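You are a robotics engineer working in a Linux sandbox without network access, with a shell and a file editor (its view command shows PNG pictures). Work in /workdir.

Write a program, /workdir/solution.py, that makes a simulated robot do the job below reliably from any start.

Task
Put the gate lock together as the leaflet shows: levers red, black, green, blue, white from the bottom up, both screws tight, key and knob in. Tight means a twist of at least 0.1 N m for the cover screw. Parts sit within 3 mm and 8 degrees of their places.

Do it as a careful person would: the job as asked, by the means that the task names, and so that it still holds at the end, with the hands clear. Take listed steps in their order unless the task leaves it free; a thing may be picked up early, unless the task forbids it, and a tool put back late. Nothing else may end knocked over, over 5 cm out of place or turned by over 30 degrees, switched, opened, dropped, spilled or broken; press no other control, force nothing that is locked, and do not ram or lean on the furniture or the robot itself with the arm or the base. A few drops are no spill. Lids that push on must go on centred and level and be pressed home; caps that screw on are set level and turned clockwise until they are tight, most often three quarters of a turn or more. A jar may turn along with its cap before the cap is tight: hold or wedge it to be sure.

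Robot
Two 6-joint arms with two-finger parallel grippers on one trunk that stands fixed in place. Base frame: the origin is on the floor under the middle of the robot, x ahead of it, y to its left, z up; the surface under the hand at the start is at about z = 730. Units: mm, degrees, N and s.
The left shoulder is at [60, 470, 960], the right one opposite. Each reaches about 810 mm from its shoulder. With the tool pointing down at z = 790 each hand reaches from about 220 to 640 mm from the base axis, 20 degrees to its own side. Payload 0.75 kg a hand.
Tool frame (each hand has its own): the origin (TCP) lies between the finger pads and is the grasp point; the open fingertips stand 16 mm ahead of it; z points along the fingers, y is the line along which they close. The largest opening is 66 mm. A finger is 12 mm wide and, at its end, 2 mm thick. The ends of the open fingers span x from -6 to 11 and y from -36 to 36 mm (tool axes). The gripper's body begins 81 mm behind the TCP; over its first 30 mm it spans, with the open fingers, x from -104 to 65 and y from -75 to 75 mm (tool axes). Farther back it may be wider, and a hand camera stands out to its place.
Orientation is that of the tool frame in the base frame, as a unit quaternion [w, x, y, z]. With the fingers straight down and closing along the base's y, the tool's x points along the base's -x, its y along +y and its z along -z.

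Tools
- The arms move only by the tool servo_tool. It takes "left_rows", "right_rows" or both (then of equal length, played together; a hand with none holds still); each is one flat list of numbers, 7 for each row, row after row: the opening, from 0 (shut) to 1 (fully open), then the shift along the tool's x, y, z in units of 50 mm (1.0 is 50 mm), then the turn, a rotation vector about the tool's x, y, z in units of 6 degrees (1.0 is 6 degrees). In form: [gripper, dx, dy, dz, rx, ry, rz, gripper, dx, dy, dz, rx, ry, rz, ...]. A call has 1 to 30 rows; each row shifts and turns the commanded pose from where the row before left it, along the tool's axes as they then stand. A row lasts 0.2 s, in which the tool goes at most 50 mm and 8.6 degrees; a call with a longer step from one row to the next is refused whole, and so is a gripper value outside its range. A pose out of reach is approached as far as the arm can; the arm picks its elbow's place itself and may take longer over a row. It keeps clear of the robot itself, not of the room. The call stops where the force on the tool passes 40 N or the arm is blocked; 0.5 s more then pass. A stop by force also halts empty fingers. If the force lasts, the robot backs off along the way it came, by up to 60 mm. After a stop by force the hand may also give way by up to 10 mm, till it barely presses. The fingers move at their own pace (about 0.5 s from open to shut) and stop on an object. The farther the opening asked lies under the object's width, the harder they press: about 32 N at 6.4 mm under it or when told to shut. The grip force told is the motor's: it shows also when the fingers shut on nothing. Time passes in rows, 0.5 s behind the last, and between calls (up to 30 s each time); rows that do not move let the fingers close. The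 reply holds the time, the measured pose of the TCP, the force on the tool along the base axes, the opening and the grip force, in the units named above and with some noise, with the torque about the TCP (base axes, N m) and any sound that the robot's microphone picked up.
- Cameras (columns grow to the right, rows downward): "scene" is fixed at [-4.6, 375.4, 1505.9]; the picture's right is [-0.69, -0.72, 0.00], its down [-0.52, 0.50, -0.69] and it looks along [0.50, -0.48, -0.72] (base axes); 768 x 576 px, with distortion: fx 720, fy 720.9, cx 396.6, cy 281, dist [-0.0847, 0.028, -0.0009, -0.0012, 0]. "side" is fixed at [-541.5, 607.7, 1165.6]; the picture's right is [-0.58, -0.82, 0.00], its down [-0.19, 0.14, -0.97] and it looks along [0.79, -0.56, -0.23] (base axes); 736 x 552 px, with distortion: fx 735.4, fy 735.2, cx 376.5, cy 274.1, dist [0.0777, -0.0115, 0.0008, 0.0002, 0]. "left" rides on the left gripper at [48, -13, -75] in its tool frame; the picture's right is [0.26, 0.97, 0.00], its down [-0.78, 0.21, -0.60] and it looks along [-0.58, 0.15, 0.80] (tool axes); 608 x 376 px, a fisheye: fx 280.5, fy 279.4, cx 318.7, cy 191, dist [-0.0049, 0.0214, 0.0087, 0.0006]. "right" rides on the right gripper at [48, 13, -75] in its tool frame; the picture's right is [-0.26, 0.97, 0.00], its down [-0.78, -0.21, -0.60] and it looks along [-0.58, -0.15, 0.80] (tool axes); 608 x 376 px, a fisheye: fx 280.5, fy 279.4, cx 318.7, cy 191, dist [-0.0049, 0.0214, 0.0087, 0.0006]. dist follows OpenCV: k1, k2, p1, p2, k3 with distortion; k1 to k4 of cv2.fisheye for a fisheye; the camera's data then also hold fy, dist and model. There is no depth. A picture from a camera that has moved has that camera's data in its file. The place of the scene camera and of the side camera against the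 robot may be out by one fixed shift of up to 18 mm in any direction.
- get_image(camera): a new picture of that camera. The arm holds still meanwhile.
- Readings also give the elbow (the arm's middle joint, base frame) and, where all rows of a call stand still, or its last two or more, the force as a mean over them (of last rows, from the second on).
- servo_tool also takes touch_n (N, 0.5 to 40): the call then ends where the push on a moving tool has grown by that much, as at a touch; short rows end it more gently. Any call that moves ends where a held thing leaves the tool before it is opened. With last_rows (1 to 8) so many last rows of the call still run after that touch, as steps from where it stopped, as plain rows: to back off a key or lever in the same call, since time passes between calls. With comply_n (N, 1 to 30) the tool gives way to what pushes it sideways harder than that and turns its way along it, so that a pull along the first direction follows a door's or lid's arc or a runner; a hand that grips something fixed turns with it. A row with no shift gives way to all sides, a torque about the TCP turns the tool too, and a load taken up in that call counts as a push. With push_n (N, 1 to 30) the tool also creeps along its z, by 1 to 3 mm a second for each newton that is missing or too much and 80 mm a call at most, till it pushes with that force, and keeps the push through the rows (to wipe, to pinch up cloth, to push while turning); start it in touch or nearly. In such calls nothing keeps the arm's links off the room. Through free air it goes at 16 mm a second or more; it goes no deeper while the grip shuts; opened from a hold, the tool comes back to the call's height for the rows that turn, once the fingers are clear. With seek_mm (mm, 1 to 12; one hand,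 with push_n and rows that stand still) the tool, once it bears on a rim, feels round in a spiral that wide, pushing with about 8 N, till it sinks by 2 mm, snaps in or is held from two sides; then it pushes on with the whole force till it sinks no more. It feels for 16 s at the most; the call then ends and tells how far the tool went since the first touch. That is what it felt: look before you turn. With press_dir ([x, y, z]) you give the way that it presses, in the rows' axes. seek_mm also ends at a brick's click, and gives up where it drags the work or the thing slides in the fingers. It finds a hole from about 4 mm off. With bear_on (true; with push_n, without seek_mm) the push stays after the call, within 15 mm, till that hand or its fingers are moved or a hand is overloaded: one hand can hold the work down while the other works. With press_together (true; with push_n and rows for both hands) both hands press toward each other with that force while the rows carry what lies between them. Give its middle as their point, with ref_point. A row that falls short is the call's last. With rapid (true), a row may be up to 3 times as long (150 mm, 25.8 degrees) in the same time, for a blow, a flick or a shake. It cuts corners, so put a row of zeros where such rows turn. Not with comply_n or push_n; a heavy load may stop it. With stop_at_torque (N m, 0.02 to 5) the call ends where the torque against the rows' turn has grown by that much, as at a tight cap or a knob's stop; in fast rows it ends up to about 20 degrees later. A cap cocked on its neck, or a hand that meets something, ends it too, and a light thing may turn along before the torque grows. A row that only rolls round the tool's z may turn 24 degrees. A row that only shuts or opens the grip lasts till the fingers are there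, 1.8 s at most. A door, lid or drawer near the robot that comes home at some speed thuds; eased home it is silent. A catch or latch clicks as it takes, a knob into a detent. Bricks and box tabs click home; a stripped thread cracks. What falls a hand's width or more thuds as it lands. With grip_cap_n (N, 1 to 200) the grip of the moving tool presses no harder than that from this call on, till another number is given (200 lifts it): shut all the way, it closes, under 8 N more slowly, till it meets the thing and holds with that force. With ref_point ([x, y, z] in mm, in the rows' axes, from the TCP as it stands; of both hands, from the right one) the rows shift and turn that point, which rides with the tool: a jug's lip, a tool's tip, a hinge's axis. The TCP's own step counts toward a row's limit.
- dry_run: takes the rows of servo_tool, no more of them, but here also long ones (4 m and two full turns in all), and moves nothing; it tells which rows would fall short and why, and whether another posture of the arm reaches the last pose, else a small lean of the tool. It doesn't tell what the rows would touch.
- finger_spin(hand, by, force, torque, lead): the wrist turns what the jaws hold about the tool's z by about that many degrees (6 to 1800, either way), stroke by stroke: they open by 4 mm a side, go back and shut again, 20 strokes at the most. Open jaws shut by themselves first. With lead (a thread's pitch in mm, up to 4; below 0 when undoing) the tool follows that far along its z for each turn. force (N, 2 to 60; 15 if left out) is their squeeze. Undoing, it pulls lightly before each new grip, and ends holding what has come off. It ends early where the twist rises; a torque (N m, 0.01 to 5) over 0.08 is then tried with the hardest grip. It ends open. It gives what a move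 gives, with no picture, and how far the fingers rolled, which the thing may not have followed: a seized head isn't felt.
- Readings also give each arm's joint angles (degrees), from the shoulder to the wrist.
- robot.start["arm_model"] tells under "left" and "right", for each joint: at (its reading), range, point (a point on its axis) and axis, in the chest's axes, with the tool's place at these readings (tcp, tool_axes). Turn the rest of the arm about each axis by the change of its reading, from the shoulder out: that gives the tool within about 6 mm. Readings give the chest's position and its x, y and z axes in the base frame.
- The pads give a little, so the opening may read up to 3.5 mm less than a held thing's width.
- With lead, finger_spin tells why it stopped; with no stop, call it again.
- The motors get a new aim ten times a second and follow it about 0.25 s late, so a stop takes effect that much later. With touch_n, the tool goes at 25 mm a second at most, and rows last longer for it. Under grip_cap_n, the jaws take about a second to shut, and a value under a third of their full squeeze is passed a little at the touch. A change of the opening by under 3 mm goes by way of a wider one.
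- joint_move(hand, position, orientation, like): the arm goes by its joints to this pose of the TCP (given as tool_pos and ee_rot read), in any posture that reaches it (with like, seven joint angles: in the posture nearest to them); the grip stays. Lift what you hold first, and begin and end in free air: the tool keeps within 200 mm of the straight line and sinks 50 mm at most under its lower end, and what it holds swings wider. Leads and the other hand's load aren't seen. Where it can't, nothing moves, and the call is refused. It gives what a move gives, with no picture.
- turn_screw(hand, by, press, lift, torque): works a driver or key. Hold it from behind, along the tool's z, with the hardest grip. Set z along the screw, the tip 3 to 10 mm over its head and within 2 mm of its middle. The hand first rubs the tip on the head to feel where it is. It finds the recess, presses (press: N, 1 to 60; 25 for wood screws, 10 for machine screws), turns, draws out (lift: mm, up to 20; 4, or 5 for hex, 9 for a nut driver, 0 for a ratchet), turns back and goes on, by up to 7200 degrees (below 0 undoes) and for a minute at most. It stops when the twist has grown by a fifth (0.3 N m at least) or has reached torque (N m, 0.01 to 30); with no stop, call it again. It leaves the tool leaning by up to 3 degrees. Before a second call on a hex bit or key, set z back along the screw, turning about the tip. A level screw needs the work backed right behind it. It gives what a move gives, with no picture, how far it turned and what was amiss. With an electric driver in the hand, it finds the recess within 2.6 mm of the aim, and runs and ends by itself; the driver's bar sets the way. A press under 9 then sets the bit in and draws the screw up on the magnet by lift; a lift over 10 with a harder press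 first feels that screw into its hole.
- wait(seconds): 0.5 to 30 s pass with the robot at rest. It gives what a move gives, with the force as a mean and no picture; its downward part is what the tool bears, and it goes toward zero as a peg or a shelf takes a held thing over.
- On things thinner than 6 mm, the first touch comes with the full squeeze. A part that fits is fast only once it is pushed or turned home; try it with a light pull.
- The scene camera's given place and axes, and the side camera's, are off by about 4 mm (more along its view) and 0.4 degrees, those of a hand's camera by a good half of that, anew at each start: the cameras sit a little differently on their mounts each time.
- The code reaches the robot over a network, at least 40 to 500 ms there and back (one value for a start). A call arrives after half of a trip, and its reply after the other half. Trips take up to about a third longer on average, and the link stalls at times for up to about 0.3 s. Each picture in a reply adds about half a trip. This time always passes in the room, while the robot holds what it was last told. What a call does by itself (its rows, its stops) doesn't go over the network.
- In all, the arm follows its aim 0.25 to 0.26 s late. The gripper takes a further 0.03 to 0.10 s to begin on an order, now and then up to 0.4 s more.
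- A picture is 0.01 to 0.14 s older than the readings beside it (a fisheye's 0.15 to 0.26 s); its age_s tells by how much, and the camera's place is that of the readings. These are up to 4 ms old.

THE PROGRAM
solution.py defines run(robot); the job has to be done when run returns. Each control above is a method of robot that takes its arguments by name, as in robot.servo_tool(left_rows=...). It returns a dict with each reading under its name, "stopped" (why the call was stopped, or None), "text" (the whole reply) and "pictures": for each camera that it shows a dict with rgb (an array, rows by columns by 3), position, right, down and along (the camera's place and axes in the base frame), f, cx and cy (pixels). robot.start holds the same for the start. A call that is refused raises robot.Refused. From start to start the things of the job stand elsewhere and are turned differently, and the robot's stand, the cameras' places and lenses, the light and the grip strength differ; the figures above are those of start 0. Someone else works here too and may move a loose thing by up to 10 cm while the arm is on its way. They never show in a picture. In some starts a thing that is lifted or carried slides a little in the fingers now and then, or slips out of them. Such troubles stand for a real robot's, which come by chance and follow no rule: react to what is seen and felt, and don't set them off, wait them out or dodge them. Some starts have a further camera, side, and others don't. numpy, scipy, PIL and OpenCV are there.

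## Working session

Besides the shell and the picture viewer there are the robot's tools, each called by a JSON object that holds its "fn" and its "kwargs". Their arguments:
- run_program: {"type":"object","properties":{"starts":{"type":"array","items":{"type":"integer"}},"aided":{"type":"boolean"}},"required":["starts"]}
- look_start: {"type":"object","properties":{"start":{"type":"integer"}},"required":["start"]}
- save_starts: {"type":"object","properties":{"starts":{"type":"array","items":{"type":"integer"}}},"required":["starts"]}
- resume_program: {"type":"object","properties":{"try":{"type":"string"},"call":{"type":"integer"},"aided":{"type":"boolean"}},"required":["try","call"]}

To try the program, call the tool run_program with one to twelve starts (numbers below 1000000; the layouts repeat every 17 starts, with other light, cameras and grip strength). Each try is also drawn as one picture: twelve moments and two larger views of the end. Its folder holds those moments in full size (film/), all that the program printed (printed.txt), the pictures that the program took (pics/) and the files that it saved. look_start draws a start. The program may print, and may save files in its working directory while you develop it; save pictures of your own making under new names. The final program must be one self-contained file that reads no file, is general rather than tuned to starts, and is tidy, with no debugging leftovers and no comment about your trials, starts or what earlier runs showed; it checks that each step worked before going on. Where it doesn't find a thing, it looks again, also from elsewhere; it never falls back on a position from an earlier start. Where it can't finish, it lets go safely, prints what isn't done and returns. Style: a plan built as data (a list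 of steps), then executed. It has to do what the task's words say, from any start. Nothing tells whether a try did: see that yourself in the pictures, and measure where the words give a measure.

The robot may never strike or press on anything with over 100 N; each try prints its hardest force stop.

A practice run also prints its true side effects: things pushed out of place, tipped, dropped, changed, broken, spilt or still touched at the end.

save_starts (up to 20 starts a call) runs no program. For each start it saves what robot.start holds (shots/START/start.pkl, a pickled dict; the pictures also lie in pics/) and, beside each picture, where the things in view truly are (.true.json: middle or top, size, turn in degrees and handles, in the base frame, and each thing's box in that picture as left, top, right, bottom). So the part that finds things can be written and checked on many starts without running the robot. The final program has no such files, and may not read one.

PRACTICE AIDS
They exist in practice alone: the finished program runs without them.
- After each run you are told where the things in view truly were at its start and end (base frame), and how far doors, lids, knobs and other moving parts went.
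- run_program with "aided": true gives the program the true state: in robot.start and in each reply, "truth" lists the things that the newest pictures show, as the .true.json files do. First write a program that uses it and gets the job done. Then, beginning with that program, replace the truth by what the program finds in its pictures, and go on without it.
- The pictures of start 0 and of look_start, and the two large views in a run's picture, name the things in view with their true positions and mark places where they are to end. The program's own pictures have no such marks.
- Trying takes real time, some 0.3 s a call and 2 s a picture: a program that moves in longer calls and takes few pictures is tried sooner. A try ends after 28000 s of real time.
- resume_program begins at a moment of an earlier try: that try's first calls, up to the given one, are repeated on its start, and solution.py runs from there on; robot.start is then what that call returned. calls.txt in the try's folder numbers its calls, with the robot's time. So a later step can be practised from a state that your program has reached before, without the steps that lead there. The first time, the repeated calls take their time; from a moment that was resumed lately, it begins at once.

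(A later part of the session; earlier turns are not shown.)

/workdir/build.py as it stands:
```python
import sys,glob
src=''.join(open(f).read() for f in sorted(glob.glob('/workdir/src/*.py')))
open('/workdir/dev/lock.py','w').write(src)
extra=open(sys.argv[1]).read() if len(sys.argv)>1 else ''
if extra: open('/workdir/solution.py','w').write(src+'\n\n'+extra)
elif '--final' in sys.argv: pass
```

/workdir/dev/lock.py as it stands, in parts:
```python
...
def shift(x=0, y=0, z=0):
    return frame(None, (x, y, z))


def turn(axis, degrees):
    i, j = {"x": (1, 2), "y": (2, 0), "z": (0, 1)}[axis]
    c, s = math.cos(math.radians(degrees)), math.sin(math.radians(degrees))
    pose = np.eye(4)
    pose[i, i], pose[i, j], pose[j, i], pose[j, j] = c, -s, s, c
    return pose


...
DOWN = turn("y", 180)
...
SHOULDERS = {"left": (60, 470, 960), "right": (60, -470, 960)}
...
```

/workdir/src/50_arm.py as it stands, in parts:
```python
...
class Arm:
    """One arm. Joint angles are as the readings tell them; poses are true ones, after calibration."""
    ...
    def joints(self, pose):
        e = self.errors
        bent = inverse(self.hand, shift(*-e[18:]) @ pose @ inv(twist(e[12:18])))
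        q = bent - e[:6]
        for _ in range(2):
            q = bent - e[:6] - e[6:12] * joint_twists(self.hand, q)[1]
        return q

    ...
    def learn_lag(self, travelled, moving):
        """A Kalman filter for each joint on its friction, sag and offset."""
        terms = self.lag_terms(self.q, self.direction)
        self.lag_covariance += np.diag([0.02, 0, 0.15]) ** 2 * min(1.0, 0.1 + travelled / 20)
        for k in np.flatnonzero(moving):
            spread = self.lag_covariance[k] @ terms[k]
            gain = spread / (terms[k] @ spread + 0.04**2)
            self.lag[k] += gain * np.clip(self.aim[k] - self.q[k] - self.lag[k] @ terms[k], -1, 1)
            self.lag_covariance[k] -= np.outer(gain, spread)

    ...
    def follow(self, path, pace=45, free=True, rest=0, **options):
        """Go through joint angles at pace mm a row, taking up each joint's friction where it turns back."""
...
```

```bash
cd /workdir; sed -i 's/+ 0.04\*\*2)/+ 0.18**2)/' src/50_arm.py; cat > dev/x2.py <<'EOF'
import pickle
VIEWS={'left':[(400,100,0,15),(450,160,30,15),(550,220,30,0),(350,330,0,15)],
       'right':[(300,-20,0,15),(500,-200,0,15),(500,-260,60,15),(500,-440,60,15),(300,-560,90,15)]}
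def run(robot):
    np.set_printoptions(precision=2,suppress=True,linewidth=200)
    A={h:Arm(robot,h) for h in SHOULDERS}
    log=[]
    def snap(a):
        r=robot.get_image(camera=a.hand); d=r['pictures'][a.hand]
        log.append(dict(hand=a.hand,data=d,width=a.width,truth=r.get('truth')))
    a=A['right']; a.follow([a.joints(shift(380,-330,960)@DOWN)])
    for h in ('left','right'):
        a=A[h]
        for x,y,yaw,lean in VIEWS[h]:
            a.follow([a.joints(shift(x,y,960)@turn('z',yaw)@turn('y',lean)@DOWN)],rest=1); snap(a)
    pickle.dump(dict(start=robot.start,log=log),open('log.pkl','wb'))
    if abs(robot.start['left_tool_pos'][0]-421.2)<3:
        a=A['right']; a.follow([a.joints(shift(430,-130,900)@DOWN)],rest=1)
        for step,n in ((0.1,10),(0.3,4),(0.6,2),(1.2,1),(3,1)):
            P=[]
            for k in range(9):
                r=robot.servo_tool(right_rows=[1,0,0,step/50,0,0,0]*n); P.append(r['right_tool_pos'])
            d=np.diff(np.array(P,float),axis=0)
            print('step',step,n,'mean',d.mean(0),'sd',d.std(0),r['time'])
EOF
python3 build.py dev/x2.py
```

```text
(no output)
```

{"fn": "run_program", "kwargs": {"starts": [0], "aided": true}}

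```text
start 0: the program ran to its end; ended at 91 s after 65 calls; force stops 0; side effects: none; picture: runs/011_start0/film.png
truly, at the start (base frame, mm): lock case middle [466.0, -105.0, 748.0], turned -89.0 degrees; dead bolt middle [419.0, -334.0, 742.0], turned -77.0 degrees; brass ward ring middle [555.0, -1.0, 734.0], turned 26.0 degrees; red-marked lock lever middle [595.0, 205.0, 746.0], turned -88.0 degrees; black-marked lock lever middle [442.0, 199.0, 746.0], turned -88.0 degrees; green-marked lock lever middle [648.0, 207.0, 746.0], turned -88.0 degrees; blue-marked lock lever middle [493.0, 201.0, 746.0], turned -88.0 degrees; white-marked lock lever middle [543.0, 203.0, 746.0], turned -88.0 degrees; bevelled latch middle [328.0, -416.0, 742.0], turned -91.0 degrees; brass follower middle [375.0, 137.0, 743.0], turned -24.0 degrees; lock cover plate middle [550.0, -357.0, 751.0], turned -88.0 degrees; gate key middle [608.0, -89.0, 779.0], turned -80.0 degrees; brass door knob middle [343.0, -248.0, 767.0], turned 119.0 degrees; cover screw middle [360.0, 29.0, 742.0], turned 164.0 degrees; cover screw middle [381.0, -28.0, 742.0], turned -37.0 degrees; cross screwdriver middle [295.0, 9.0, 745.0], turned -98.0 degrees
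truly, at the end (base frame, mm): lock case middle [466.0, -105.0, 748.0], turned -89.0 degrees; dead bolt middle [419.0, -334.0, 742.0], turned -77.0 degrees; brass ward ring middle [555.0, -1.0, 734.0], turned 26.0 degrees; red-marked lock lever middle [595.0, 205.0, 746.0], turned -88.0 degrees; black-marked lock lever middle [442.0, 199.0, 746.0], turned -88.0 degrees; green-marked lock lever middle [648.0, 207.0, 746.0], turned -88.0 degrees; blue-marked lock lever middle [493.0, 201.0, 746.0], turned -88.0 degrees; white-marked lock lever middle [543.0, 203.0, 746.0], turned -88.0 degrees; bevelled latch middle [328.0, -416.0, 742.0], turned -91.0 degrees; brass follower middle [375.0, 137.0, 743.0], turned -24.0 degrees; lock cover plate middle [550.0, -357.0, 751.0], turned -88.0 degrees; gate key middle [608.0, -89.0, 779.0], turned -80.0 degrees; brass door knob middle [343.0, -248.0, 767.0], turned 119.0 degrees; cover screw middle [360.0, 29.0, 742.0], turned 164.0 degrees; cover screw middle [381.0, -28.0, 742.0], turned -37.0 degrees; key block middle [617.0, -138.0, 745.0], turned -80.0 degrees
step 0.1 10 mean [ 0.16 -0.05 -0.71] sd [0.32 0.28 0.51] 50.5
step 0.3 4 mean [ 0.03  0.01 -1.09] sd [0.21 0.29 0.45] 64.2
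step 0.6 2 mean [-0.02  0.01 -1.2 ] sd [0.32 0.28 0.69] 74.3
step 1.2 1 mean [ 0.04  0.01 -1.11] sd [0.16 0.31 0.53] 82.7
step 3 1 mean [ 0.02  0.   -2.91] sd [0.42 0.38 0.56] 91.0
```

{"fn": "run_program", "kwargs": {"starts": [1], "aided": true}}

```text
start 1: the program ran to its end; ended at 22 s after 19 calls; force stops 0; side effects: none; picture: runs/012_start1/film.png
truly, at the start (base frame, mm): lock case middle [408.0, -64.0, 748.0], turned -86.0 degrees; dead bolt middle [362.0, -250.0, 742.0], turned 89.0 degrees; brass ward ring middle [570.0, 152.0, 734.0], turned 164.0 degrees; red-marked lock lever middle [447.0, 190.0, 746.0], turned -90.0 degrees; black-marked lock lever middle [293.0, 190.0, 746.0], turned -90.0 degrees; green-marked lock lever middle [500.0, 190.0, 746.0], turned -90.0 degrees; blue-marked lock lever middle [345.0, 190.0, 746.0], turned -90.0 degrees; white-marked lock lever middle [394.0, 190.0, 746.0], turned -90.0 degrees; bevelled latch middle [275.0, -320.0, 742.0], turned 64.0 degrees; brass follower middle [427.0, 281.0, 743.0], turned 91.0 degrees; lock cover plate middle [516.0, -306.0, 751.0], turned -88.0 degrees; gate key middle [527.0, -33.0, 779.0], turned -92.0 degrees; brass door knob middle [556.0, -80.0, 767.0], turned 178.0 degrees; cover screw middle [269.0, 35.0, 742.0], turned -116.0 degrees; cover screw middle [254.0, 125.0, 742.0], turned -74.0 degrees; cross screwdriver middle [250.0, -108.0, 745.0], turned -95.0 degrees
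truly, at the end (base frame, mm): lock case middle [408.0, -64.0, 748.0], turned -86.0 degrees; dead bolt middle [362.0, -250.0, 742.0], turned 89.0 degrees; brass ward ring middle [570.0, 152.0, 734.0], turned 164.0 degrees; red-marked lock lever middle [447.0, 190.0, 746.0], turned -90.0 degrees; black-marked lock lever middle [293.0, 190.0, 746.0], turned -90.0 degrees; green-marked lock lever middle [500.0, 190.0, 746.0], turned -90.0 degrees; blue-marked lock lever middle [345.0, 190.0, 746.0], turned -90.0 degrees; white-marked lock lever middle [394.0, 190.0, 746.0], turned -90.0 degrees; bevelled latch middle [275.0, -320.0, 742.0], turned 64.0 degrees; brass follower middle [427.0, 281.0, 743.0], turned 91.0 degrees; lock cover plate middle [516.0, -306.0, 751.0], turned -88.0 degrees; gate key middle [527.0, -33.0, 779.0], turned -92.0 degrees; brass door knob middle [556.0, -80.0, 767.0], turned 178.0 degrees; cover screw middle [269.0, 35.0, 742.0], turned -116.0 degrees; cover screw middle [254.0, 125.0, 742.0], turned -74.0 degrees; lever rest middle [395.0, 190.0, 737.0], turned -90.0 degrees
```

```bash
cd /workdir; ls -la --time-style=full-iso runs/011* runs/012*
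```

```text
runs/011_start0:
total 11356
drwxr-xr-x  4 agent agent     4096 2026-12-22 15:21:01.770689550 +0000 .
drwxr-xr-x 14 agent agent     4096 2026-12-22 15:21:31.414688219 +0000 ..
-rw-r--r--  1 agent agent     1338 1970-01-01 00:00:00.000000000 +0000 calls.txt
drwxr-xr-x  2 agent agent     4096 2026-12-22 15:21:01.754689551 +0000 film
-rw-r--r--  1 agent agent  1438382 1970-01-01 00:00:00.000000000 +0000 film.png
-rw-r--r--  1 agent agent 10123632 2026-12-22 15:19:49.394692800 +0000 log.pkl
drwxr-xr-x  2 agent agent     4096 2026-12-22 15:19:49.351365542 +0000 pics
-rw-r--r--  1 agent agent      304 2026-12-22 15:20:52.134689983 +0000 printed.txt
-rw-r--r--  1 agent agent    34340 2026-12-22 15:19:17.278038306 +0000 solution.py

runs/012_start1:
total 11040
drwxr-xr-x  4 agent agent     4096 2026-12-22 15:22:13.570686326 +0000 .
drwxr-xr-x 14 agent agent     4096 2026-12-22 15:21:31.414688219 +0000 ..
-rw-r--r--  1 agent agent      372 1970-01-01 00:00:00.000000000 +0000 calls.txt
drwxr-xr-x  2 agent agent     4096 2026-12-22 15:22:13.554686326 +0000 film
-rw-r--r--  1 agent agent  1119115 1970-01-01 00:00:00.000000000 +0000 film.png
-rw-r--r--  1 agent agent 10123586 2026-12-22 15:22:05.254686699 +0000 log.pkl
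drwxr-xr-x  2 agent agent     4096 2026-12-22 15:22:05.222444863 +0000 pics
-rw-r--r--  1 agent agent        0 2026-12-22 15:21:31.979696023 +0000 printed.txt
-rw-r--r--  1 agent agent    34340 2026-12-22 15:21:31.423647830 +0000 solution.py
```

{"fn": "run_program", "kwargs": {"starts": [2,3,4,5,6,7,8,9], "aided": true}}

```text
start 2: the program ran to its end; ended at 26 s after 19 calls; force stops 0; side effects: none; picture: runs/013_start2/film.png
truly, at the start (base frame, mm): lock case middle [452.0, -247.0, 748.0], turned -85.0 degrees; dead bolt middle [414.0, -476.0, 742.0], turned -87.0 degrees; brass ward ring middle [482.0, -25.0, 734.0], turned 95.0 degrees; red-marked lock lever middle [499.0, 45.0, 746.0], turned -92.0 degrees; black-marked lock lever middle [345.0, 51.0, 746.0], turned -92.0 degrees; green-marked lock lever middle [552.0, 43.0, 746.0], turned -92.0 degrees; blue-marked lock lever middle [396.0, 49.0, 746.0], turned -92.0 degrees; white-marked lock lever middle [446.0, 47.0, 746.0], turned -92.0 degrees; bevelled latch middle [331.0, -428.0, 742.0], turned -70.0 degrees; brass follower middle [580.0, 161.0, 743.0], turned 154.0 degrees; lock cover plate middle [541.0, -464.0, 751.0], turned 89.0 degrees; gate key middle [575.0, -180.0, 779.0], turned -90.0 degrees; brass door knob middle [469.0, -94.0, 767.0], turned 91.0 degrees; cover screw middle [300.0, 173.0, 742.0], turned -153.0 degrees; cover screw middle [652.0, -315.0, 742.0], turned -19.0 degrees; cross screwdriver middle [319.0, -235.0, 745.0], turned -99.0 degrees
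truly, at the end (base frame, mm): lock case middle [452.0, -247.0, 748.0], turned -85.0 degrees; dead bolt middle [414.0, -476.0, 742.0], turned -87.0 degrees; brass ward ring middle [482.0, -25.0, 734.0], turned 95.0 degrees; red-marked lock lever middle [499.0, 45.0, 746.0], turned -92.0 degrees; black-marked lock lever middle [345.0, 51.0, 746.0], turned -92.0 degrees; green-marked lock lever middle [552.0, 43.0, 746.0], turned -92.0 degrees; blue-marked lock lever middle [396.0, 49.0, 746.0], turned -92.0 degrees; white-marked lock lever middle [446.0, 47.0, 746.0], turned -92.0 degrees; bevelled latch middle [331.0, -428.0, 742.0], turned -70.0 degrees; brass follower middle [580.0, 161.0, 743.0], turned 154.0 degrees; lock cover plate middle [541.0, -464.0, 751.0], turned 89.0 degrees; gate key middle [575.0, -180.0, 779.0], turned -90.0 degrees; brass door knob middle [469.0, -94.0, 767.0], turned 91.0 degrees; cover screw middle [300.0, 173.0, 742.0], turned -153.0 degrees; cover screw middle [652.0, -315.0, 742.0], turned -19.0 degrees; cover rest middle [563.0, -483.0, 737.0], turned -90.0 degrees

start 3: the program ran to its end; ended at 22 s after 19 calls; force stops 0; side effects: none; picture: runs/013_start3/film.png
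truly, at the start (base frame, mm): lock case middle [397.0, -217.0, 748.0], turned -100.0 degrees; dead bolt middle [296.0, -389.0, 742.0], turned 11.0 degrees; brass ward ring middle [238.0, -42.0, 734.0], turned 29.0 degrees; red-marked lock lever middle [445.0, 51.0, 746.0], turned -90.0 degrees; black-marked lock lever middle [291.0, 53.0, 746.0], turned -90.0 degrees; green-marked lock lever middle [497.0, 51.0, 746.0], turned -90.0 degrees; blue-marked lock lever middle [342.0, 52.0, 746.0], turned -90.0 degrees; white-marked lock lever middle [392.0, 52.0, 746.0], turned -90.0 degrees; bevelled latch middle [354.0, -597.0, 742.0], turned -59.0 degrees; brass follower middle [332.0, -46.0, 743.0], turned -52.0 degrees; lock cover plate middle [496.0, -501.0, 750.0], turned 85.0 degrees; gate key middle [532.0, -175.0, 779.0], turned -79.0 degrees; brass door knob middle [407.0, -40.0, 767.0], turned -120.0 degrees; cover screw middle [413.0, 160.0, 742.0], turned 104.0 degrees; cover screw middle [573.0, -349.0, 742.0], turned 10.0 degrees; lever rest middle [393.0, 52.0, 737.0], turned -90.0 degrees
truly, at the end (base frame, mm): lock case middle [397.0, -217.0, 748.0], turned -100.0 degrees; dead bolt middle [296.0, -389.0, 742.0], turned 11.0 degrees; brass ward ring middle [238.0, -42.0, 734.0], turned 29.0 degrees; red-marked lock lever middle [445.0, 51.0, 746.0], turned -90.0 degrees; black-marked lock lever middle [291.0, 53.0, 746.0], turned -90.0 degrees; green-marked lock lever middle [497.0, 51.0, 746.0], turned -90.0 degrees; blue-marked lock lever middle [342.0, 52.0, 746.0], turned -90.0 degrees; white-marked lock lever middle [392.0, 52.0, 746.0], turned -90.0 degrees; bevelled latch middle [354.0, -597.0, 742.0], turned -59.0 degrees; brass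 follower middle [332.0, -46.0, 743.0], turned -52.0 degrees; lock cover plate middle [496.0, -501.0, 750.0], turned 85.0 degrees; gate key middle [532.0, -175.0, 779.0], turned -79.0 degrees; brass door knob middle [407.0, -40.0, 767.0], turned -120.0 degrees; cover screw middle [413.0, 160.0, 742.0], turned 104.0 degrees; cover screw middle [573.0, -349.0, 742.0], turned 10.0 degrees; cover rest middle [515.0, -442.0, 737.0], turned -110.0 degrees

start 4: the program ran to its end; ended at 25 s after 19 calls; force stops 0; side effects: none; picture: runs/013_start4/film.png
truly, at the start (base frame, mm): lock case middle [442.0, -16.0, 748.0], turned -85.0 degrees; dead bolt middle [363.0, -167.0, 742.0], turned 177.0 degrees; brass ward ring middle [556.0, 271.0, 734.0], turned -39.0 degrees; red-marked lock lever middle [445.0, 219.0, 746.0], turned -91.0 degrees; black-marked lock lever middle [292.0, 221.0, 746.0], turned -91.0 degrees; green-marked lock lever middle [498.0, 218.0, 746.0], turned -91.0 degrees; blue-marked lock lever middle [343.0, 220.0, 746.0], turned -91.0 degrees; white-marked lock lever middle [393.0, 219.0, 746.0], turned -91.0 degrees; bevelled latch middle [366.0, -352.0, 742.0], turned 124.0 degrees; brass follower middle [493.0, 140.0, 743.0], turned 26.0 degrees; lock cover plate middle [515.0, -363.0, 747.0], turned -90.0 degrees; gate key middle [593.0, 30.0, 779.0], turned -84.0 degrees; brass door knob middle [615.0, -136.0, 767.0], turned -107.0 degrees; cover screw middle [362.0, 123.0, 742.0], turned -18.0 degrees; cover screw middle [543.0, 324.0, 742.0], turned -88.0 degrees; lever rest middle [393.0, 220.0, 737.0], turned -91.0 degrees
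truly, at the end (base frame, mm): lock case middle [442.0, -16.0, 748.0], turned -85.0 degrees; dead bolt middle [363.0, -167.0, 742.0], turned 177.0 degrees; brass ward ring middle [556.0, 271.0, 734.0], turned -39.0 degrees; red-marked lock lever middle [445.0, 219.0, 746.0], turned -91.0 degrees; black-marked lock lever middle [292.0, 221.0, 746.0], turned -91.0 degrees; green-marked lock lever middle [498.0, 218.0, 746.0], turned -91.0 degrees; blue-marked lock lever middle [343.0, 220.0, 746.0], turned -91.0 degrees; white-marked lock lever middle [393.0, 219.0, 746.0], turned -91.0 degrees; bevelled latch middle [366.0, -352.0, 742.0], turned 124.0 degrees; brass follower middle [493.0, 140.0, 743.0], turned 26.0 degrees; lock cover plate middle [515.0, -363.0, 747.0], turned -90.0 degrees; gate key middle [593.0, 30.0, 779.0], turned -84.0 degrees; brass door knob middle [615.0, -136.0, 767.0], turned -107.0 degrees; cover screw middle [362.0, 123.0, 742.0], turned -18.0 degrees; cover screw middle [543.0, 324.0, 742.0], turned -88.0 degrees; lever rest middle [393.0, 220.0, 737.0], turned -91.0 degrees

start 5: the program ran to its end; ended at 21 s after 19 calls; force stops 0; side effects: none; picture: runs/013_start5/film.png
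truly, at the start (base frame, mm): lock case middle [397.0, -132.0, 748.0], turned -86.0 degrees; dead bolt middle [377.0, -349.0, 742.0], turned -81.0 degrees; brass ward ring middle [330.0, 95.0, 734.0], turned -159.0 degrees; red-marked lock lever middle [453.0, 220.0, 746.0], turned -94.0 degrees; black-marked lock lever middle [300.0, 231.0, 746.0], turned -94.0 degrees; green-marked lock lever middle [506.0, 216.0, 746.0], turned -94.0 degrees; blue-marked lock lever middle [351.0, 227.0, 746.0], turned -94.0 degrees; white-marked lock lever middle [401.0, 224.0, 746.0], turned -94.0 degrees; bevelled latch middle [290.0, -295.0, 742.0], turned 93.0 degrees; brass follower middle [306.0, 52.0, 743.0], turned 164.0 degrees; lock cover plate middle [499.0, -398.0, 751.0], turned 77.0 degrees; gate key middle [526.0, -65.0, 779.0], turned -93.0 degrees; brass door knob middle [563.0, -194.0, 767.0], turned 98.0 degrees; cover screw middle [343.0, 15.0, 742.0], turned -11.0 degrees; cover screw middle [475.0, 150.0, 742.0], turned -96.0 degrees; lever rest middle [402.0, 224.0, 737.0], turned -94.0 degrees
truly, at the end (base frame, mm): lock case middle [397.0, -132.0, 748.0], turned -86.0 degrees; dead bolt middle [377.0, -349.0, 742.0], turned -81.0 degrees; brass ward ring middle [330.0, 95.0, 734.0], turned -159.0 degrees; red-marked lock lever middle [453.0, 220.0, 746.0], turned -94.0 degrees; black-marked lock lever middle [300.0, 231.0, 746.0], turned -94.0 degrees; green-marked lock lever middle [506.0, 216.0, 746.0], turned -94.0 degrees; blue-marked lock lever middle [351.0, 227.0, 746.0], turned -94.0 degrees; white-marked lock lever middle [401.0, 224.0, 746.0], turned -94.0 degrees; bevelled latch middle [290.0, -295.0, 742.0], turned 93.0 degrees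; brass follower middle [306.0, 52.0, 743.0], turned 164.0 degrees; lock cover plate middle [499.0, -398.0, 751.0], turned 77.0 degrees; gate key middle [526.0, -65.0, 779.0], turned -93.0 degrees; brass door knob middle [563.0, -194.0, 767.0], turned 98.0 degrees; cover screw middle [343.0, 15.0, 742.0], turned -11.0 degrees; cover screw middle [475.0, 150.0, 742.0], turned -96.0 degrees; lever rest middle [402.0, 224.0, 737.0], turned -94.0 degrees

start 6: the program ran to its end; ended at 30 s after 19 calls; force stops 0; side effects: none; picture: runs/013_start6/film.png
truly, at the start (base frame, mm): lock case middle [429.0, -81.0, 748.0], turned -100.0 degrees; dead bolt middle [433.0, -320.0, 742.0], turned -83.0 degrees; brass ward ring middle [675.0, 113.0, 734.0], turned 58.0 degrees; red-marked lock lever middle [448.0, 199.0, 746.0], turned -84.0 degrees; black-marked lock lever middle [295.0, 181.0, 746.0], turned -84.0 degrees; green-marked lock lever middle [500.0, 204.0, 746.0], turned -84.0 degrees; blue-marked lock lever middle [346.0, 187.0, 746.0], turned -84.0 degrees; white-marked lock lever middle [396.0, 193.0, 746.0], turned -84.0 degrees; bevelled latch middle [328.0, -350.0, 742.0], turned -99.0 degrees; brass follower middle [368.0, -236.0, 743.0], turned 102.0 degrees; lock cover plate middle [563.0, -294.0, 750.0], turned 2.0 degrees; gate key middle [595.0, -46.0, 779.0], turned -95.0 degrees; brass door knob middle [412.0, 88.0, 767.0], turned 17.0 degrees; cover screw middle [428.0, 273.0, 742.0], turned -77.0 degrees; cover screw middle [370.0, 294.0, 742.0], turned -76.0 degrees; lever rest middle [396.0, 193.0, 737.0], turned -84.0 degrees
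truly, at the end (base frame, mm): lock case middle [429.0, -81.0, 748.0], turned -100.0 degrees; dead bolt middle [433.0, -320.0, 742.0], turned -83.0 degrees; brass ward ring middle [675.0, 113.0, 734.0], turned 58.0 degrees; red-marked lock lever middle [448.0, 199.0, 746.0], turned -84.0 degrees; black-marked lock lever middle [295.0, 181.0, 746.0], turned -84.0 degrees; green-marked lock lever middle [500.0, 204.0, 746.0], turned -84.0 degrees; blue-marked lock lever middle [346.0, 187.0, 746.0], turned -84.0 degrees; white-marked lock lever middle [396.0, 193.0, 746.0], turned -84.0 degrees; bevelled latch middle [328.0, -350.0, 742.0], turned -99.0 degrees; brass follower middle [368.0, -236.0, 743.0], turned 102.0 degrees; lock cover plate middle [563.0, -294.0, 750.0], turned 2.0 degrees; gate key middle [595.0, -46.0, 779.0], turned -95.0 degrees; brass door knob middle [412.0, 88.0, 767.0], turned 17.0 degrees; cover screw middle [428.0, 273.0, 742.0], turned -77.0 degrees; cover screw middle [370.0, 294.0, 742.0], turned -76.0 degrees; lever rest middle [396.0, 193.0, 737.0], turned -84.0 degrees

start 7: the program ran to its end; ended at 21 s after 19 calls; force stops 0; side effects: none; picture: runs/013_start7/film.png
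truly, at the start (base frame, mm): lock case middle [444.0, -97.0, 748.0], turned -81.0 degrees; dead bolt middle [465.0, -305.0, 742.0], turned -92.0 degrees; brass ward ring middle [443.0, 285.0, 734.0], turned -120.0 degrees; red-marked lock lever middle [570.0, 205.0, 746.0], turned -82.0 degrees; black-marked lock lever middle [418.0, 183.0, 746.0], turned -82.0 degrees; green-marked lock lever middle [622.0, 213.0, 746.0], turned -82.0 degrees; blue-marked lock lever middle [469.0, 190.0, 746.0], turned -82.0 degrees; white-marked lock lever middle [518.0, 197.0, 746.0], turned -82.0 degrees; bevelled latch middle [327.0, -279.0, 742.0], turned 81.0 degrees; brass follower middle [323.0, 86.0, 743.0], turned 124.0 degrees; lock cover plate middle [568.0, -395.0, 751.0], turned 91.0 degrees; gate key middle [598.0, -34.0, 779.0], turned -84.0 degrees; brass door knob middle [435.0, 55.0, 767.0], turned -3.0 degrees; cover screw middle [532.0, -220.0, 742.0], turned 122.0 degrees; cover screw middle [450.0, 117.0, 742.0], turned -71.0 degrees; cross screwdriver middle [287.0, -65.0, 745.0], turned -89.0 degrees
truly, at the end (base frame, mm): lock case middle [444.0, -97.0, 748.0], turned -81.0 degrees; dead bolt middle [465.0, -305.0, 742.0], turned -92.0 degrees; brass ward ring middle [443.0, 285.0, 734.0], turned -120.0 degrees; red-marked lock lever middle [570.0, 205.0, 746.0], turned -82.0 degrees; black-marked lock lever middle [418.0, 183.0, 746.0], turned -82.0 degrees; green-marked lock lever middle [622.0, 213.0, 746.0], turned -82.0 degrees; blue-marked lock lever middle [469.0, 190.0, 746.0], turned -82.0 degrees; white-marked lock lever middle [518.0, 197.0, 746.0], turned -82.0 degrees; bevelled latch middle [327.0, -279.0, 742.0], turned 81.0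 degrees; brass follower middle [323.0, 86.0, 743.0], turned 124.0 degrees; lock cover plate middle [568.0, -395.0, 751.0], turned 91.0 degrees; gate key middle [598.0, -34.0, 779.0], turned -84.0 degrees; brass door knob middle [435.0, 55.0, 767.0], turned -3.0 degrees; cover screw middle [532.0, -220.0, 742.0], turned 122.0 degrees; cover screw middle [450.0, 117.0, 742.0], turned -71.0 degrees; lever rest middle [519.0, 198.0, 737.0], turned -82.0 degrees

start 8: the program ran to its end; ended at 20 s after 19 calls; force stops 0; side effects: none; picture: runs/013_start8/film.png
truly, at the start (base frame, mm): lock case middle [488.0, -158.0, 748.0], turned -87.0 degrees; dead bolt middle [381.0, -304.0, 742.0], turned -88.0 degrees; brass ward ring middle [580.0, 218.0, 734.0], turned -85.0 degrees; red-marked lock lever middle [526.0, 135.0, 746.0], turned -93.0 degrees; black-marked lock lever middle [373.0, 142.0, 746.0], turned -93.0 degrees; green-marked lock lever middle [579.0, 132.0, 746.0], turned -93.0 degrees; blue-marked lock lever middle [424.0, 140.0, 746.0], turned -93.0 degrees; white-marked lock lever middle [474.0, 137.0, 746.0], turned -93.0 degrees; bevelled latch middle [380.0, -513.0, 742.0], turned -127.0 degrees; brass follower middle [431.0, 242.0, 743.0], turned 155.0 degrees; lock cover plate middle [610.0, -402.0, 751.0], turned -88.0 degrees; gate key middle [605.0, -81.0, 779.0], turned -92.0 degrees; brass door knob middle [679.0, -223.0, 767.0], turned 97.0 degrees; cover screw middle [553.0, 64.0, 742.0], turned 141.0 degrees; cover screw middle [541.0, 0.0, 742.0], turned -170.0 degrees; lever rest middle [474.0, 138.0, 737.0], turned -93.0 degrees
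truly, at the end (base frame, mm): lock case middle [488.0, -158.0, 748.0], turned -87.0 degrees; dead bolt middle [381.0, -304.0, 742.0], turned -88.0 degrees; brass ward ring middle [580.0, 218.0, 734.0], turned -85.0 degrees; red-marked lock lever middle [526.0, 135.0, 746.0], turned -93.0 degrees; black-marked lock lever middle [373.0, 142.0, 746.0], turned -93.0 degrees; green-marked lock lever middle [579.0, 132.0, 746.0], turned -93.0 degrees; blue-marked lock lever middle [424.0, 140.0, 746.0], turned -93.0 degrees; white-marked lock lever middle [474.0, 137.0, 746.0], turned -93.0 degrees; bevelled latch middle [380.0, -513.0, 742.0], turned -127.0 degrees; brass follower middle [431.0, 242.0, 743.0], turned 155.0 degrees; lock cover plate middle [610.0, -402.0, 751.0], turned -88.0 degrees; gate key middle [605.0, -81.0, 779.0], turned -92.0 degrees; brass door knob middle [679.0, -223.0, 767.0], turned 97.0 degrees; cover screw middle [553.0, 64.0, 742.0], turned 141.0 degrees; cover screw middle [541.0, 0.0, 742.0], turned -170.0 degrees; lever rest middle [474.0, 138.0, 737.0], turned -93.0 degrees

start 9: the program ran to its end; ended at 21 s after 19 calls; force stops 0; side effects: none; picture: runs/013_start9/film.png
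truly, at the start (base frame, mm): lock case middle [416.0, -205.0, 748.0], turned -90.0 degrees; dead bolt middle [416.0, -450.0, 742.0], turned -90.0 degrees; brass ward ring middle [384.0, -322.0, 734.0], turned -68.0 degrees; red-marked lock lever middle [468.0, 127.0, 746.0], turned -88.0 degrees; black-marked lock lever middle [315.0, 121.0, 746.0], turned -88.0 degrees; green-marked lock lever middle [521.0, 129.0, 746.0], turned -88.0 degrees; blue-marked lock lever middle [366.0, 123.0, 746.0], turned -88.0 degrees; white-marked lock lever middle [416.0, 125.0, 746.0], turned -88.0 degrees; bevelled latch middle [318.0, -466.0, 742.0], turned 60.0 degrees; brass follower middle [488.0, 43.0, 743.0], turned -121.0 degrees; lock cover plate middle [553.0, -431.0, 751.0], turned -63.0 degrees; gate key middle [601.0, -146.0, 779.0], turned -99.0 degrees; brass door knob middle [302.0, -353.0, 767.0], turned -82.0 degrees; cover screw middle [529.0, -281.0, 742.0], turned 44.0 degrees; cover screw middle [635.0, 47.0, 742.0], turned 81.0 degrees; cross screwdriver middle [314.0, -137.0, 745.0], turned -94.0 degrees
truly, at the end (base frame, mm): lock case middle [416.0, -205.0, 748.0], turned -90.0 degrees; dead bolt middle [416.0, -450.0, 742.0], turned -90.0 degrees; brass ward ring middle [384.0, -322.0, 734.0], turned -68.0 degrees; red-marked lock lever middle [468.0, 127.0, 746.0], turned -88.0 degrees; black-marked lock lever middle [315.0, 121.0, 746.0], turned -88.0 degrees; green-marked lock lever middle [521.0, 129.0, 746.0], turned -88.0 degrees; blue-marked lock lever middle [366.0, 123.0, 746.0], turned -88.0 degrees; white-marked lock lever middle [416.0, 125.0, 746.0], turned -88.0 degrees; bevelled latch middle [318.0, -466.0, 742.0], turned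 60.0 degrees; brass follower middle [488.0, 43.0, 743.0], turned -121.0 degrees; lock cover plate middle [553.0, -431.0, 751.0], turned -63.0 degrees; gate key middle [601.0, -146.0, 779.0], turned -99.0 degrees; brass door knob middle [302.0, -353.0, 767.0], turned -82.0 degrees; cover screw middle [529.0, -281.0, 742.0], turned 44.0 degrees; cover screw middle [635.0, 47.0, 742.0], turned 81.0 degrees; lever rest middle [416.0, 126.0, 737.0], turned -88.0 degrees
```

{"fn": "run_program", "kwargs": {"starts": [10,11,12,13,14,15,16], "aided": true}}

```text
start 10: the program ran to its end; ended at 22 s after 19 calls; force stops 0; side effects: none; picture: runs/014_start10/film.png
truly, at the start (base frame, mm): lock case middle [386.0, -141.0, 748.0], turned -94.0 degrees; dead bolt middle [386.0, -346.0, 742.0], turned -85.0 degrees; brass ward ring middle [416.0, 14.0, 734.0], turned -25.0 degrees; red-marked lock lever middle [529.0, 192.0, 746.0], turned -75.0 degrees; black-marked lock lever middle [380.0, 151.0, 746.0], turned -75.0 degrees; green-marked lock lever middle [579.0, 206.0, 746.0], turned -75.0 degrees; blue-marked lock lever middle [430.0, 165.0, 746.0], turned -75.0 degrees; white-marked lock lever middle [478.0, 178.0, 746.0], turned -75.0 degrees; bevelled latch middle [294.0, -323.0, 742.0], turned -68.0 degrees; brass follower middle [335.0, 34.0, 743.0], turned 115.0 degrees; lock cover plate middle [520.0, -389.0, 751.0], turned -88.0 degrees; gate key middle [500.0, -120.0, 779.0], turned -86.0 degrees; brass door knob middle [540.0, -188.0, 767.0], turned 38.0 degrees; cover screw middle [443.0, 69.0, 742.0], turned -129.0 degrees; cover screw middle [590.0, -30.0, 742.0], turned 118.0 degrees; cross screwdriver middle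 [273.0, -92.0, 745.0], turned -82.0 degrees
truly, at the end (base frame, mm): lock case middle [386.0, -141.0, 748.0], turned -94.0 degrees; dead bolt middle [386.0, -346.0, 742.0], turned -85.0 degrees; brass ward ring middle [416.0, 14.0, 734.0], turned -25.0 degrees; red-marked lock lever middle [529.0, 192.0, 746.0], turned -75.0 degrees; black-marked lock lever middle [380.0, 151.0, 746.0], turned -75.0 degrees; green-marked lock lever middle [579.0, 206.0, 746.0], turned -75.0 degrees; blue-marked lock lever middle [430.0, 165.0, 746.0], turned -75.0 degrees; white-marked lock lever middle [478.0, 178.0, 746.0], turned -75.0 degrees; bevelled latch middle [294.0, -323.0, 742.0], turned -68.0 degrees; brass follower middle [335.0, 34.0, 743.0], turned 115.0 degrees; lock cover plate middle [520.0, -389.0, 751.0], turned -88.0 degrees; gate key middle [500.0, -120.0, 779.0], turned -86.0 degrees; brass door knob middle [540.0, -188.0, 767.0], turned 38.0 degrees; cover screw middle [443.0, 69.0, 742.0], turned -129.0 degrees; cover screw middle [590.0, -30.0, 742.0], turned 118.0 degrees; lever rest middle [478.0, 178.0, 737.0], turned -75.0 degrees

start 11: the program ran to its end; ended at 20 s after 19 calls; force stops 0; side effects: none; picture: runs/014_start11/film.png
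truly, at the start (base frame, mm): lock case middle [415.0, -106.0, 748.0], turned -88.0 degrees; dead bolt middle [375.0, -352.0, 742.0], turned -88.0 degrees; brass ward ring middle [457.0, -275.0, 734.0], turned -85.0 degrees; red-marked lock lever middle [409.0, 145.0, 746.0], turned -99.0 degrees; black-marked lock lever middle [257.0, 169.0, 746.0], turned -99.0 degrees; green-marked lock lever middle [461.0, 136.0, 746.0], turned -99.0 degrees; blue-marked lock lever middle [307.0, 161.0, 746.0], turned -99.0 degrees; white-marked lock lever middle [357.0, 153.0, 746.0], turned -99.0 degrees; bevelled latch middle [320.0, -434.0, 742.0], turned 87.0 degrees; brass follower middle [388.0, 263.0, 743.0], turned 175.0 degrees; lock cover plate middle [472.0, -359.0, 751.0], turned -92.0 degrees; gate key middle [525.0, -80.0, 779.0], turned -90.0 degrees; brass door knob middle [569.0, -201.0, 767.0], turned 17.0 degrees; cover screw middle [253.0, -62.0, 742.0], turned 5.0 degrees; cover screw middle [570.0, 148.0, 742.0], turned -61.0 degrees; cross screwdriver middle [306.0, -95.0, 745.0], turned -82.0 degrees
truly, at the end (base frame, mm): lock case middle [415.0, -106.0, 748.0], turned -88.0 degrees; dead bolt middle [375.0, -352.0, 742.0], turned -88.0 degrees; brass ward ring middle [457.0, -275.0, 734.0], turned -85.0 degrees; red-marked lock lever middle [409.0, 145.0, 746.0], turned -99.0 degrees; black-marked lock lever middle [257.0, 169.0, 746.0], turned -99.0 degrees; green-marked lock lever middle [461.0, 136.0, 746.0], turned -99.0 degrees; blue-marked lock lever middle [307.0, 161.0, 746.0], turned -99.0 degrees; white-marked lock lever middle [357.0, 153.0, 746.0], turned -99.0 degrees; bevelled latch middle [320.0, -434.0, 742.0], turned 87.0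 degrees; brass follower middle [388.0, 263.0, 743.0], turned 175.0 degrees; lock cover plate middle [472.0, -359.0, 751.0], turned -92.0 degrees; gate key middle [525.0, -80.0, 779.0], turned -90.0 degrees; brass door knob middle [569.0, -201.0, 767.0], turned 17.0 degrees; cover screw middle [253.0, -62.0, 742.0], turned 5.0 degrees; cover screw middle [570.0, 148.0, 742.0], turned -61.0 degrees; lever rest middle [357.0, 153.0, 737.0], turned -99.0 degrees

start 12: the program ran to its end; ended at 21 s after 19 calls; force stops 0; side effects: none; picture: runs/014_start12/film.png
truly, at the start (base frame, mm): lock case middle [439.0, -98.0, 748.0], turned -90.0 degrees; dead bolt middle [404.0, -308.0, 742.0], turned -83.0 degrees; brass ward ring middle [436.0, 30.0, 734.0], turned -51.0 degrees; red-marked lock lever middle [603.0, 192.0, 746.0], turned -99.0 degrees; black-marked lock lever middle [451.0, 216.0, 746.0], turned -99.0 degrees; green-marked lock lever middle [655.0, 183.0, 746.0], turned -99.0 degrees; blue-marked lock lever middle [502.0, 208.0, 746.0], turned -99.0 degrees; white-marked lock lever middle [551.0, 200.0, 746.0], turned -99.0 degrees; bevelled latch middle [325.0, -284.0, 742.0], turned -73.0 degrees; brass follower middle [434.0, 91.0, 743.0], turned -92.0 degrees; lock cover plate middle [559.0, -363.0, 751.0], turned 97.0 degrees; gate key middle [567.0, -65.0, 779.0], turned -82.0 degrees; brass door knob middle [580.0, -164.0, 773.0], turned -82.0 degrees; cover screw middle [382.0, 11.0, 742.0], turned -70.0 degrees; cover screw middle [646.0, -127.0, 742.0], turned -3.0 degrees; cross screwdriver middle [326.0, -38.0, 745.0], turned -93.0 degrees
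truly, at the end (base frame, mm): lock case middle [439.0, -98.0, 748.0], turned -90.0 degrees; dead bolt middle [404.0, -308.0, 742.0], turned -83.0 degrees; brass ward ring middle [436.0, 30.0, 734.0], turned -51.0 degrees; red-marked lock lever middle [603.0, 192.0, 746.0], turned -99.0 degrees; black-marked lock lever middle [451.0, 216.0, 746.0], turned -99.0 degrees; green-marked lock lever middle [655.0, 183.0, 746.0], turned -99.0 degrees; blue-marked lock lever middle [502.0, 208.0, 746.0], turned -99.0 degrees; white-marked lock lever middle [551.0, 200.0, 746.0], turned -99.0 degrees; bevelled latch middle [325.0, -284.0, 742.0], turned -73.0 degrees; brass follower middle [434.0, 91.0, 743.0], turned -92.0 degrees; lock cover plate middle [559.0, -363.0, 751.0], turned 97.0 degrees; gate key middle [567.0, -65.0, 779.0], turned -82.0 degrees; brass door knob middle [580.0, -164.0, 773.0], turned -82.0 degrees; cover screw middle [382.0, 11.0, 742.0], turned -70.0 degrees; cover screw middle [646.0, -127.0, 742.0], turned -3.0 degrees; lever rest middle [552.0, 201.0, 737.0], turned -99.0 degrees

start 13: the program ran to its end; ended at 27 s after 19 calls; force stops 0; side effects: none; picture: runs/014_start13/film.png
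truly, at the start (base frame, mm): lock case middle [445.0, -129.0, 748.0], turned -70.0 degrees; dead bolt middle [445.0, -352.0, 742.0], turned -95.0 degrees; brass ward ring middle [634.0, -55.0, 734.0], turned -170.0 degrees; red-marked lock lever middle [454.0, 216.0, 746.0], turned -96.0 degrees; black-marked lock lever middle [301.0, 231.0, 746.0], turned -96.0 degrees; green-marked lock lever middle [507.0, 211.0, 746.0], turned -96.0 degrees; blue-marked lock lever middle [352.0, 226.0, 746.0], turned -96.0 degrees; white-marked lock lever middle [402.0, 221.0, 746.0], turned -96.0 degrees; bevelled latch middle [283.0, -248.0, 742.0], turned -95.0 degrees; brass follower middle [431.0, 135.0, 743.0], turned -118.0 degrees; lock cover plate middle [579.0, -383.0, 749.0], turned -99.0 degrees; gate key middle [575.0, -30.0, 779.0], turned -90.0 degrees; brass door knob middle [575.0, -130.0, 773.0], turned -90.0 degrees; cover screw middle [510.0, -3.0, 742.0], turned -110.0 degrees; cover screw middle [610.0, 185.0, 742.0], turned -149.0 degrees; cross screwdriver middle [305.0, -27.0, 745.0], turned -96.0 degrees
truly, at the end (base frame, mm): lock case middle [445.0, -129.0, 748.0], turned -70.0 degrees; dead bolt middle [445.0, -352.0, 742.0], turned -95.0 degrees; brass ward ring middle [634.0, -55.0, 734.0], turned -170.0 degrees; red-marked lock lever middle [454.0, 216.0, 746.0], turned -96.0 degrees; black-marked lock lever middle [301.0, 231.0, 746.0], turned -96.0 degrees; green-marked lock lever middle [507.0, 211.0, 746.0], turned -96.0 degrees; blue-marked lock lever middle [352.0, 226.0, 746.0], turned -96.0 degrees; white-marked lock lever middle [402.0, 221.0, 746.0], turned -96.0 degrees; bevelled latch middle [283.0, -248.0, 742.0], turned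 -95.0 degrees; brass follower middle [431.0, 135.0, 743.0], turned -118.0 degrees; lock cover plate middle [579.0, -383.0, 749.0], turned -99.0 degrees; gate key middle [575.0, -30.0, 779.0], turned -90.0 degrees; brass door knob middle [575.0, -130.0, 773.0], turned -90.0 degrees; cover screw middle [510.0, -3.0, 742.0], turned -110.0 degrees; cover screw middle [610.0, 185.0, 742.0], turned -149.0 degrees; lever rest middle [403.0, 221.0, 737.0], turned -96.0 degrees

start 14: the program ran to its end; ended at 29 s after 19 calls; force stops 0; side effects: none; picture: runs/014_start14/film.png
truly, at the start (base frame, mm): lock case middle [414.0, -61.0, 748.0], turned -90.0 degrees; dead bolt middle [426.0, -296.0, 742.0], turned 96.0 degrees; brass ward ring middle [299.0, 134.0, 734.0], turned -60.0 degrees; red-marked lock lever middle [510.0, 192.0, 746.0], turned -92.0 degrees; black-marked lock lever middle [357.0, 198.0, 746.0], turned -92.0 degrees; green-marked lock lever middle [563.0, 190.0, 746.0], turned -92.0 degrees; blue-marked lock lever middle [408.0, 196.0, 746.0], turned -92.0 degrees; white-marked lock lever middle [458.0, 194.0, 746.0], turned -92.0 degrees; bevelled latch middle [334.0, -357.0, 742.0], turned -78.0 degrees; brass follower middle [342.0, -251.0, 743.0], turned -109.0 degrees; lock cover plate middle [556.0, -350.0, 751.0], turned -81.0 degrees; gate key middle [550.0, -90.0, 779.0], turned -93.0 degrees; brass door knob middle [577.0, -164.0, 768.0], turned 169.0 degrees; cover screw middle [639.0, 139.0, 742.0], turned 105.0 degrees; cover screw middle [431.0, 74.0, 742.0], turned -55.0 degrees; cross screwdriver middle [311.0, -45.0, 745.0], turned -94.0 degrees
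truly, at the end (base frame, mm): lock case middle [414.0, -61.0, 748.0], turned -90.0 degrees; dead bolt middle [426.0, -296.0, 742.0], turned 96.0 degrees; brass ward ring middle [299.0, 134.0, 734.0], turned -60.0 degrees; red-marked lock lever middle [510.0, 192.0, 746.0], turned -92.0 degrees; black-marked lock lever middle [357.0, 198.0, 746.0], turned -92.0 degrees; green-marked lock lever middle [563.0, 190.0, 746.0], turned -92.0 degrees; blue-marked lock lever middle [408.0, 196.0, 746.0], turned -92.0 degrees; white-marked lock lever middle [458.0, 194.0, 746.0], turned -92.0 degrees; bevelled latch middle [334.0, -357.0, 742.0], turned -78.0 degrees; brass follower middle [342.0, -251.0, 743.0], turned -109.0 degrees; lock cover plate middle [556.0, -350.0, 751.0], turned -81.0 degrees; gate key middle [550.0, -90.0, 779.0], turned -93.0 degrees; brass door knob middle [577.0, -164.0, 768.0], turned 169.0 degrees; cover screw middle [639.0, 139.0, 742.0], turned 105.0 degrees; cover screw middle [431.0, 74.0, 742.0], turned -55.0 degrees; lever rest middle [458.0, 195.0, 737.0], turned -92.0 degrees

start 15: the program ran to its end; ended at 23 s after 19 calls; force stops 0; side effects: none; picture: runs/014_start15/film.png
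truly, at the start (base frame, mm): lock case middle [443.0, -107.0, 748.0], turned -77.0 degrees; dead bolt middle [424.0, -315.0, 742.0], turned -89.0 degrees; brass ward ring middle [705.0, 175.0, 734.0], turned -93.0 degrees; red-marked lock lever middle [475.0, 222.0, 746.0], turned -109.0 degrees; black-marked lock lever middle [329.0, 270.0, 746.0], turned -109.0 degrees; green-marked lock lever middle [525.0, 205.0, 746.0], turned -109.0 degrees; blue-marked lock lever middle [378.0, 254.0, 746.0], turned -109.0 degrees; white-marked lock lever middle [425.0, 238.0, 746.0], turned -109.0 degrees; bevelled latch middle [327.0, -336.0, 742.0], turned 64.0 degrees; brass follower middle [352.0, 75.0, 743.0], turned 19.0 degrees; lock cover plate middle [540.0, -367.0, 750.0], turned 80.0 degrees; gate key middle [605.0, -25.0, 779.0], turned -86.0 degrees; brass door knob middle [419.0, 83.0, 767.0], turned 156.0 degrees; cover screw middle [543.0, -178.0, 742.0], turned 62.0 degrees; cover screw middle [660.0, 243.0, 742.0], turned -158.0 degrees; lever rest middle [426.0, 239.0, 737.0], turned -109.0 degrees
truly, at the end (base frame, mm): lock case middle [443.0, -107.0, 748.0], turned -77.0 degrees; dead bolt middle [424.0, -315.0, 742.0], turned -89.0 degrees; brass ward ring middle [705.0, 175.0, 734.0], turned -93.0 degrees; red-marked lock lever middle [475.0, 222.0, 746.0], turned -109.0 degrees; black-marked lock lever middle [329.0, 270.0, 746.0], turned -109.0 degrees; green-marked lock lever middle [525.0, 205.0, 746.0], turned -109.0 degrees; blue-marked lock lever middle [378.0, 254.0, 746.0], turned -109.0 degrees; white-marked lock lever middle [425.0, 238.0, 746.0], turned -109.0 degrees; bevelled latch middle [327.0, -336.0, 742.0], turned 64.0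 degrees; brass follower middle [352.0, 75.0, 743.0], turned 19.0 degrees; lock cover plate middle [540.0, -367.0, 750.0], turned 80.0 degrees; gate key middle [605.0, -25.0, 779.0], turned -86.0 degrees; brass door knob middle [419.0, 83.0, 767.0], turned 156.0 degrees; cover screw middle [543.0, -178.0, 742.0], turned 62.0 degrees; cover screw middle [660.0, 243.0, 742.0], turned -158.0 degrees; lever rest middle [426.0, 239.0, 737.0], turned -109.0 degrees

start 16: the program ran to its end; ended at 21 s after 19 calls; force stops 0; side effects: none; picture: runs/014_start16/film.png
truly, at the start (base frame, mm): lock case middle [445.0, -230.0, 748.0], turned -91.0 degrees; dead bolt middle [428.0, -450.0, 742.0], turned -105.0 degrees; brass ward ring middle [350.0, -308.0, 734.0], turned 36.0 degrees; red-marked lock lever middle [512.0, 92.0, 746.0], turned -86.0 degrees; black-marked lock lever middle [359.0, 82.0, 746.0], turned -86.0 degrees; green-marked lock lever middle [565.0, 95.0, 746.0], turned -86.0 degrees; blue-marked lock lever middle [410.0, 85.0, 746.0], turned -86.0 degrees; white-marked lock lever middle [460.0, 89.0, 746.0], turned -86.0 degrees; bevelled latch middle [332.0, -465.0, 742.0], turned -108.0 degrees; brass follower middle [491.0, 173.0, 743.0], turned -137.0 degrees; lock cover plate middle [572.0, -514.0, 747.0], turned 1.0 degrees; gate key middle [600.0, -133.0, 779.0], turned -91.0 degrees; brass door knob middle [454.0, -61.0, 767.0], turned -13.0 degrees; cover screw middle [614.0, -334.0, 742.0], turned -134.0 degrees; cover screw middle [349.0, -130.0, 742.0], turned -121.0 degrees; lever rest middle [460.0, 89.0, 737.0], turned -86.0 degrees
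truly, at the end (base frame, mm): lock case middle [445.0, -230.0, 748.0], turned -91.0 degrees; dead bolt middle [428.0, -450.0, 742.0], turned -105.0 degrees; brass ward ring middle [350.0, -308.0, 734.0], turned 36.0 degrees; red-marked lock lever middle [512.0, 92.0, 746.0], turned -86.0 degrees; black-marked lock lever middle [359.0, 82.0, 746.0], turned -86.0 degrees; green-marked lock lever middle [565.0, 95.0, 746.0], turned -86.0 degrees; blue-marked lock lever middle [410.0, 85.0, 746.0], turned -86.0 degrees; white-marked lock lever middle [460.0, 89.0, 746.0], turned -86.0 degrees; bevelled latch middle [332.0, -465.0, 742.0], turned -108.0 degrees; brass follower middle [491.0, 173.0, 743.0], turned -137.0 degrees; lock cover plate middle [572.0, -514.0, 747.0], turned 1.0 degrees; gate key middle [600.0, -133.0, 779.0], turned -91.0 degrees; brass door knob middle [454.0, -61.0, 767.0], turned -13.0 degrees; cover screw middle [614.0, -334.0, 742.0], turned -134.0 degrees; cover screw middle [349.0, -130.0, 742.0], turned -121.0 degrees; lever rest middle [460.0, 89.0, 737.0], turned -86.0 degrees
```

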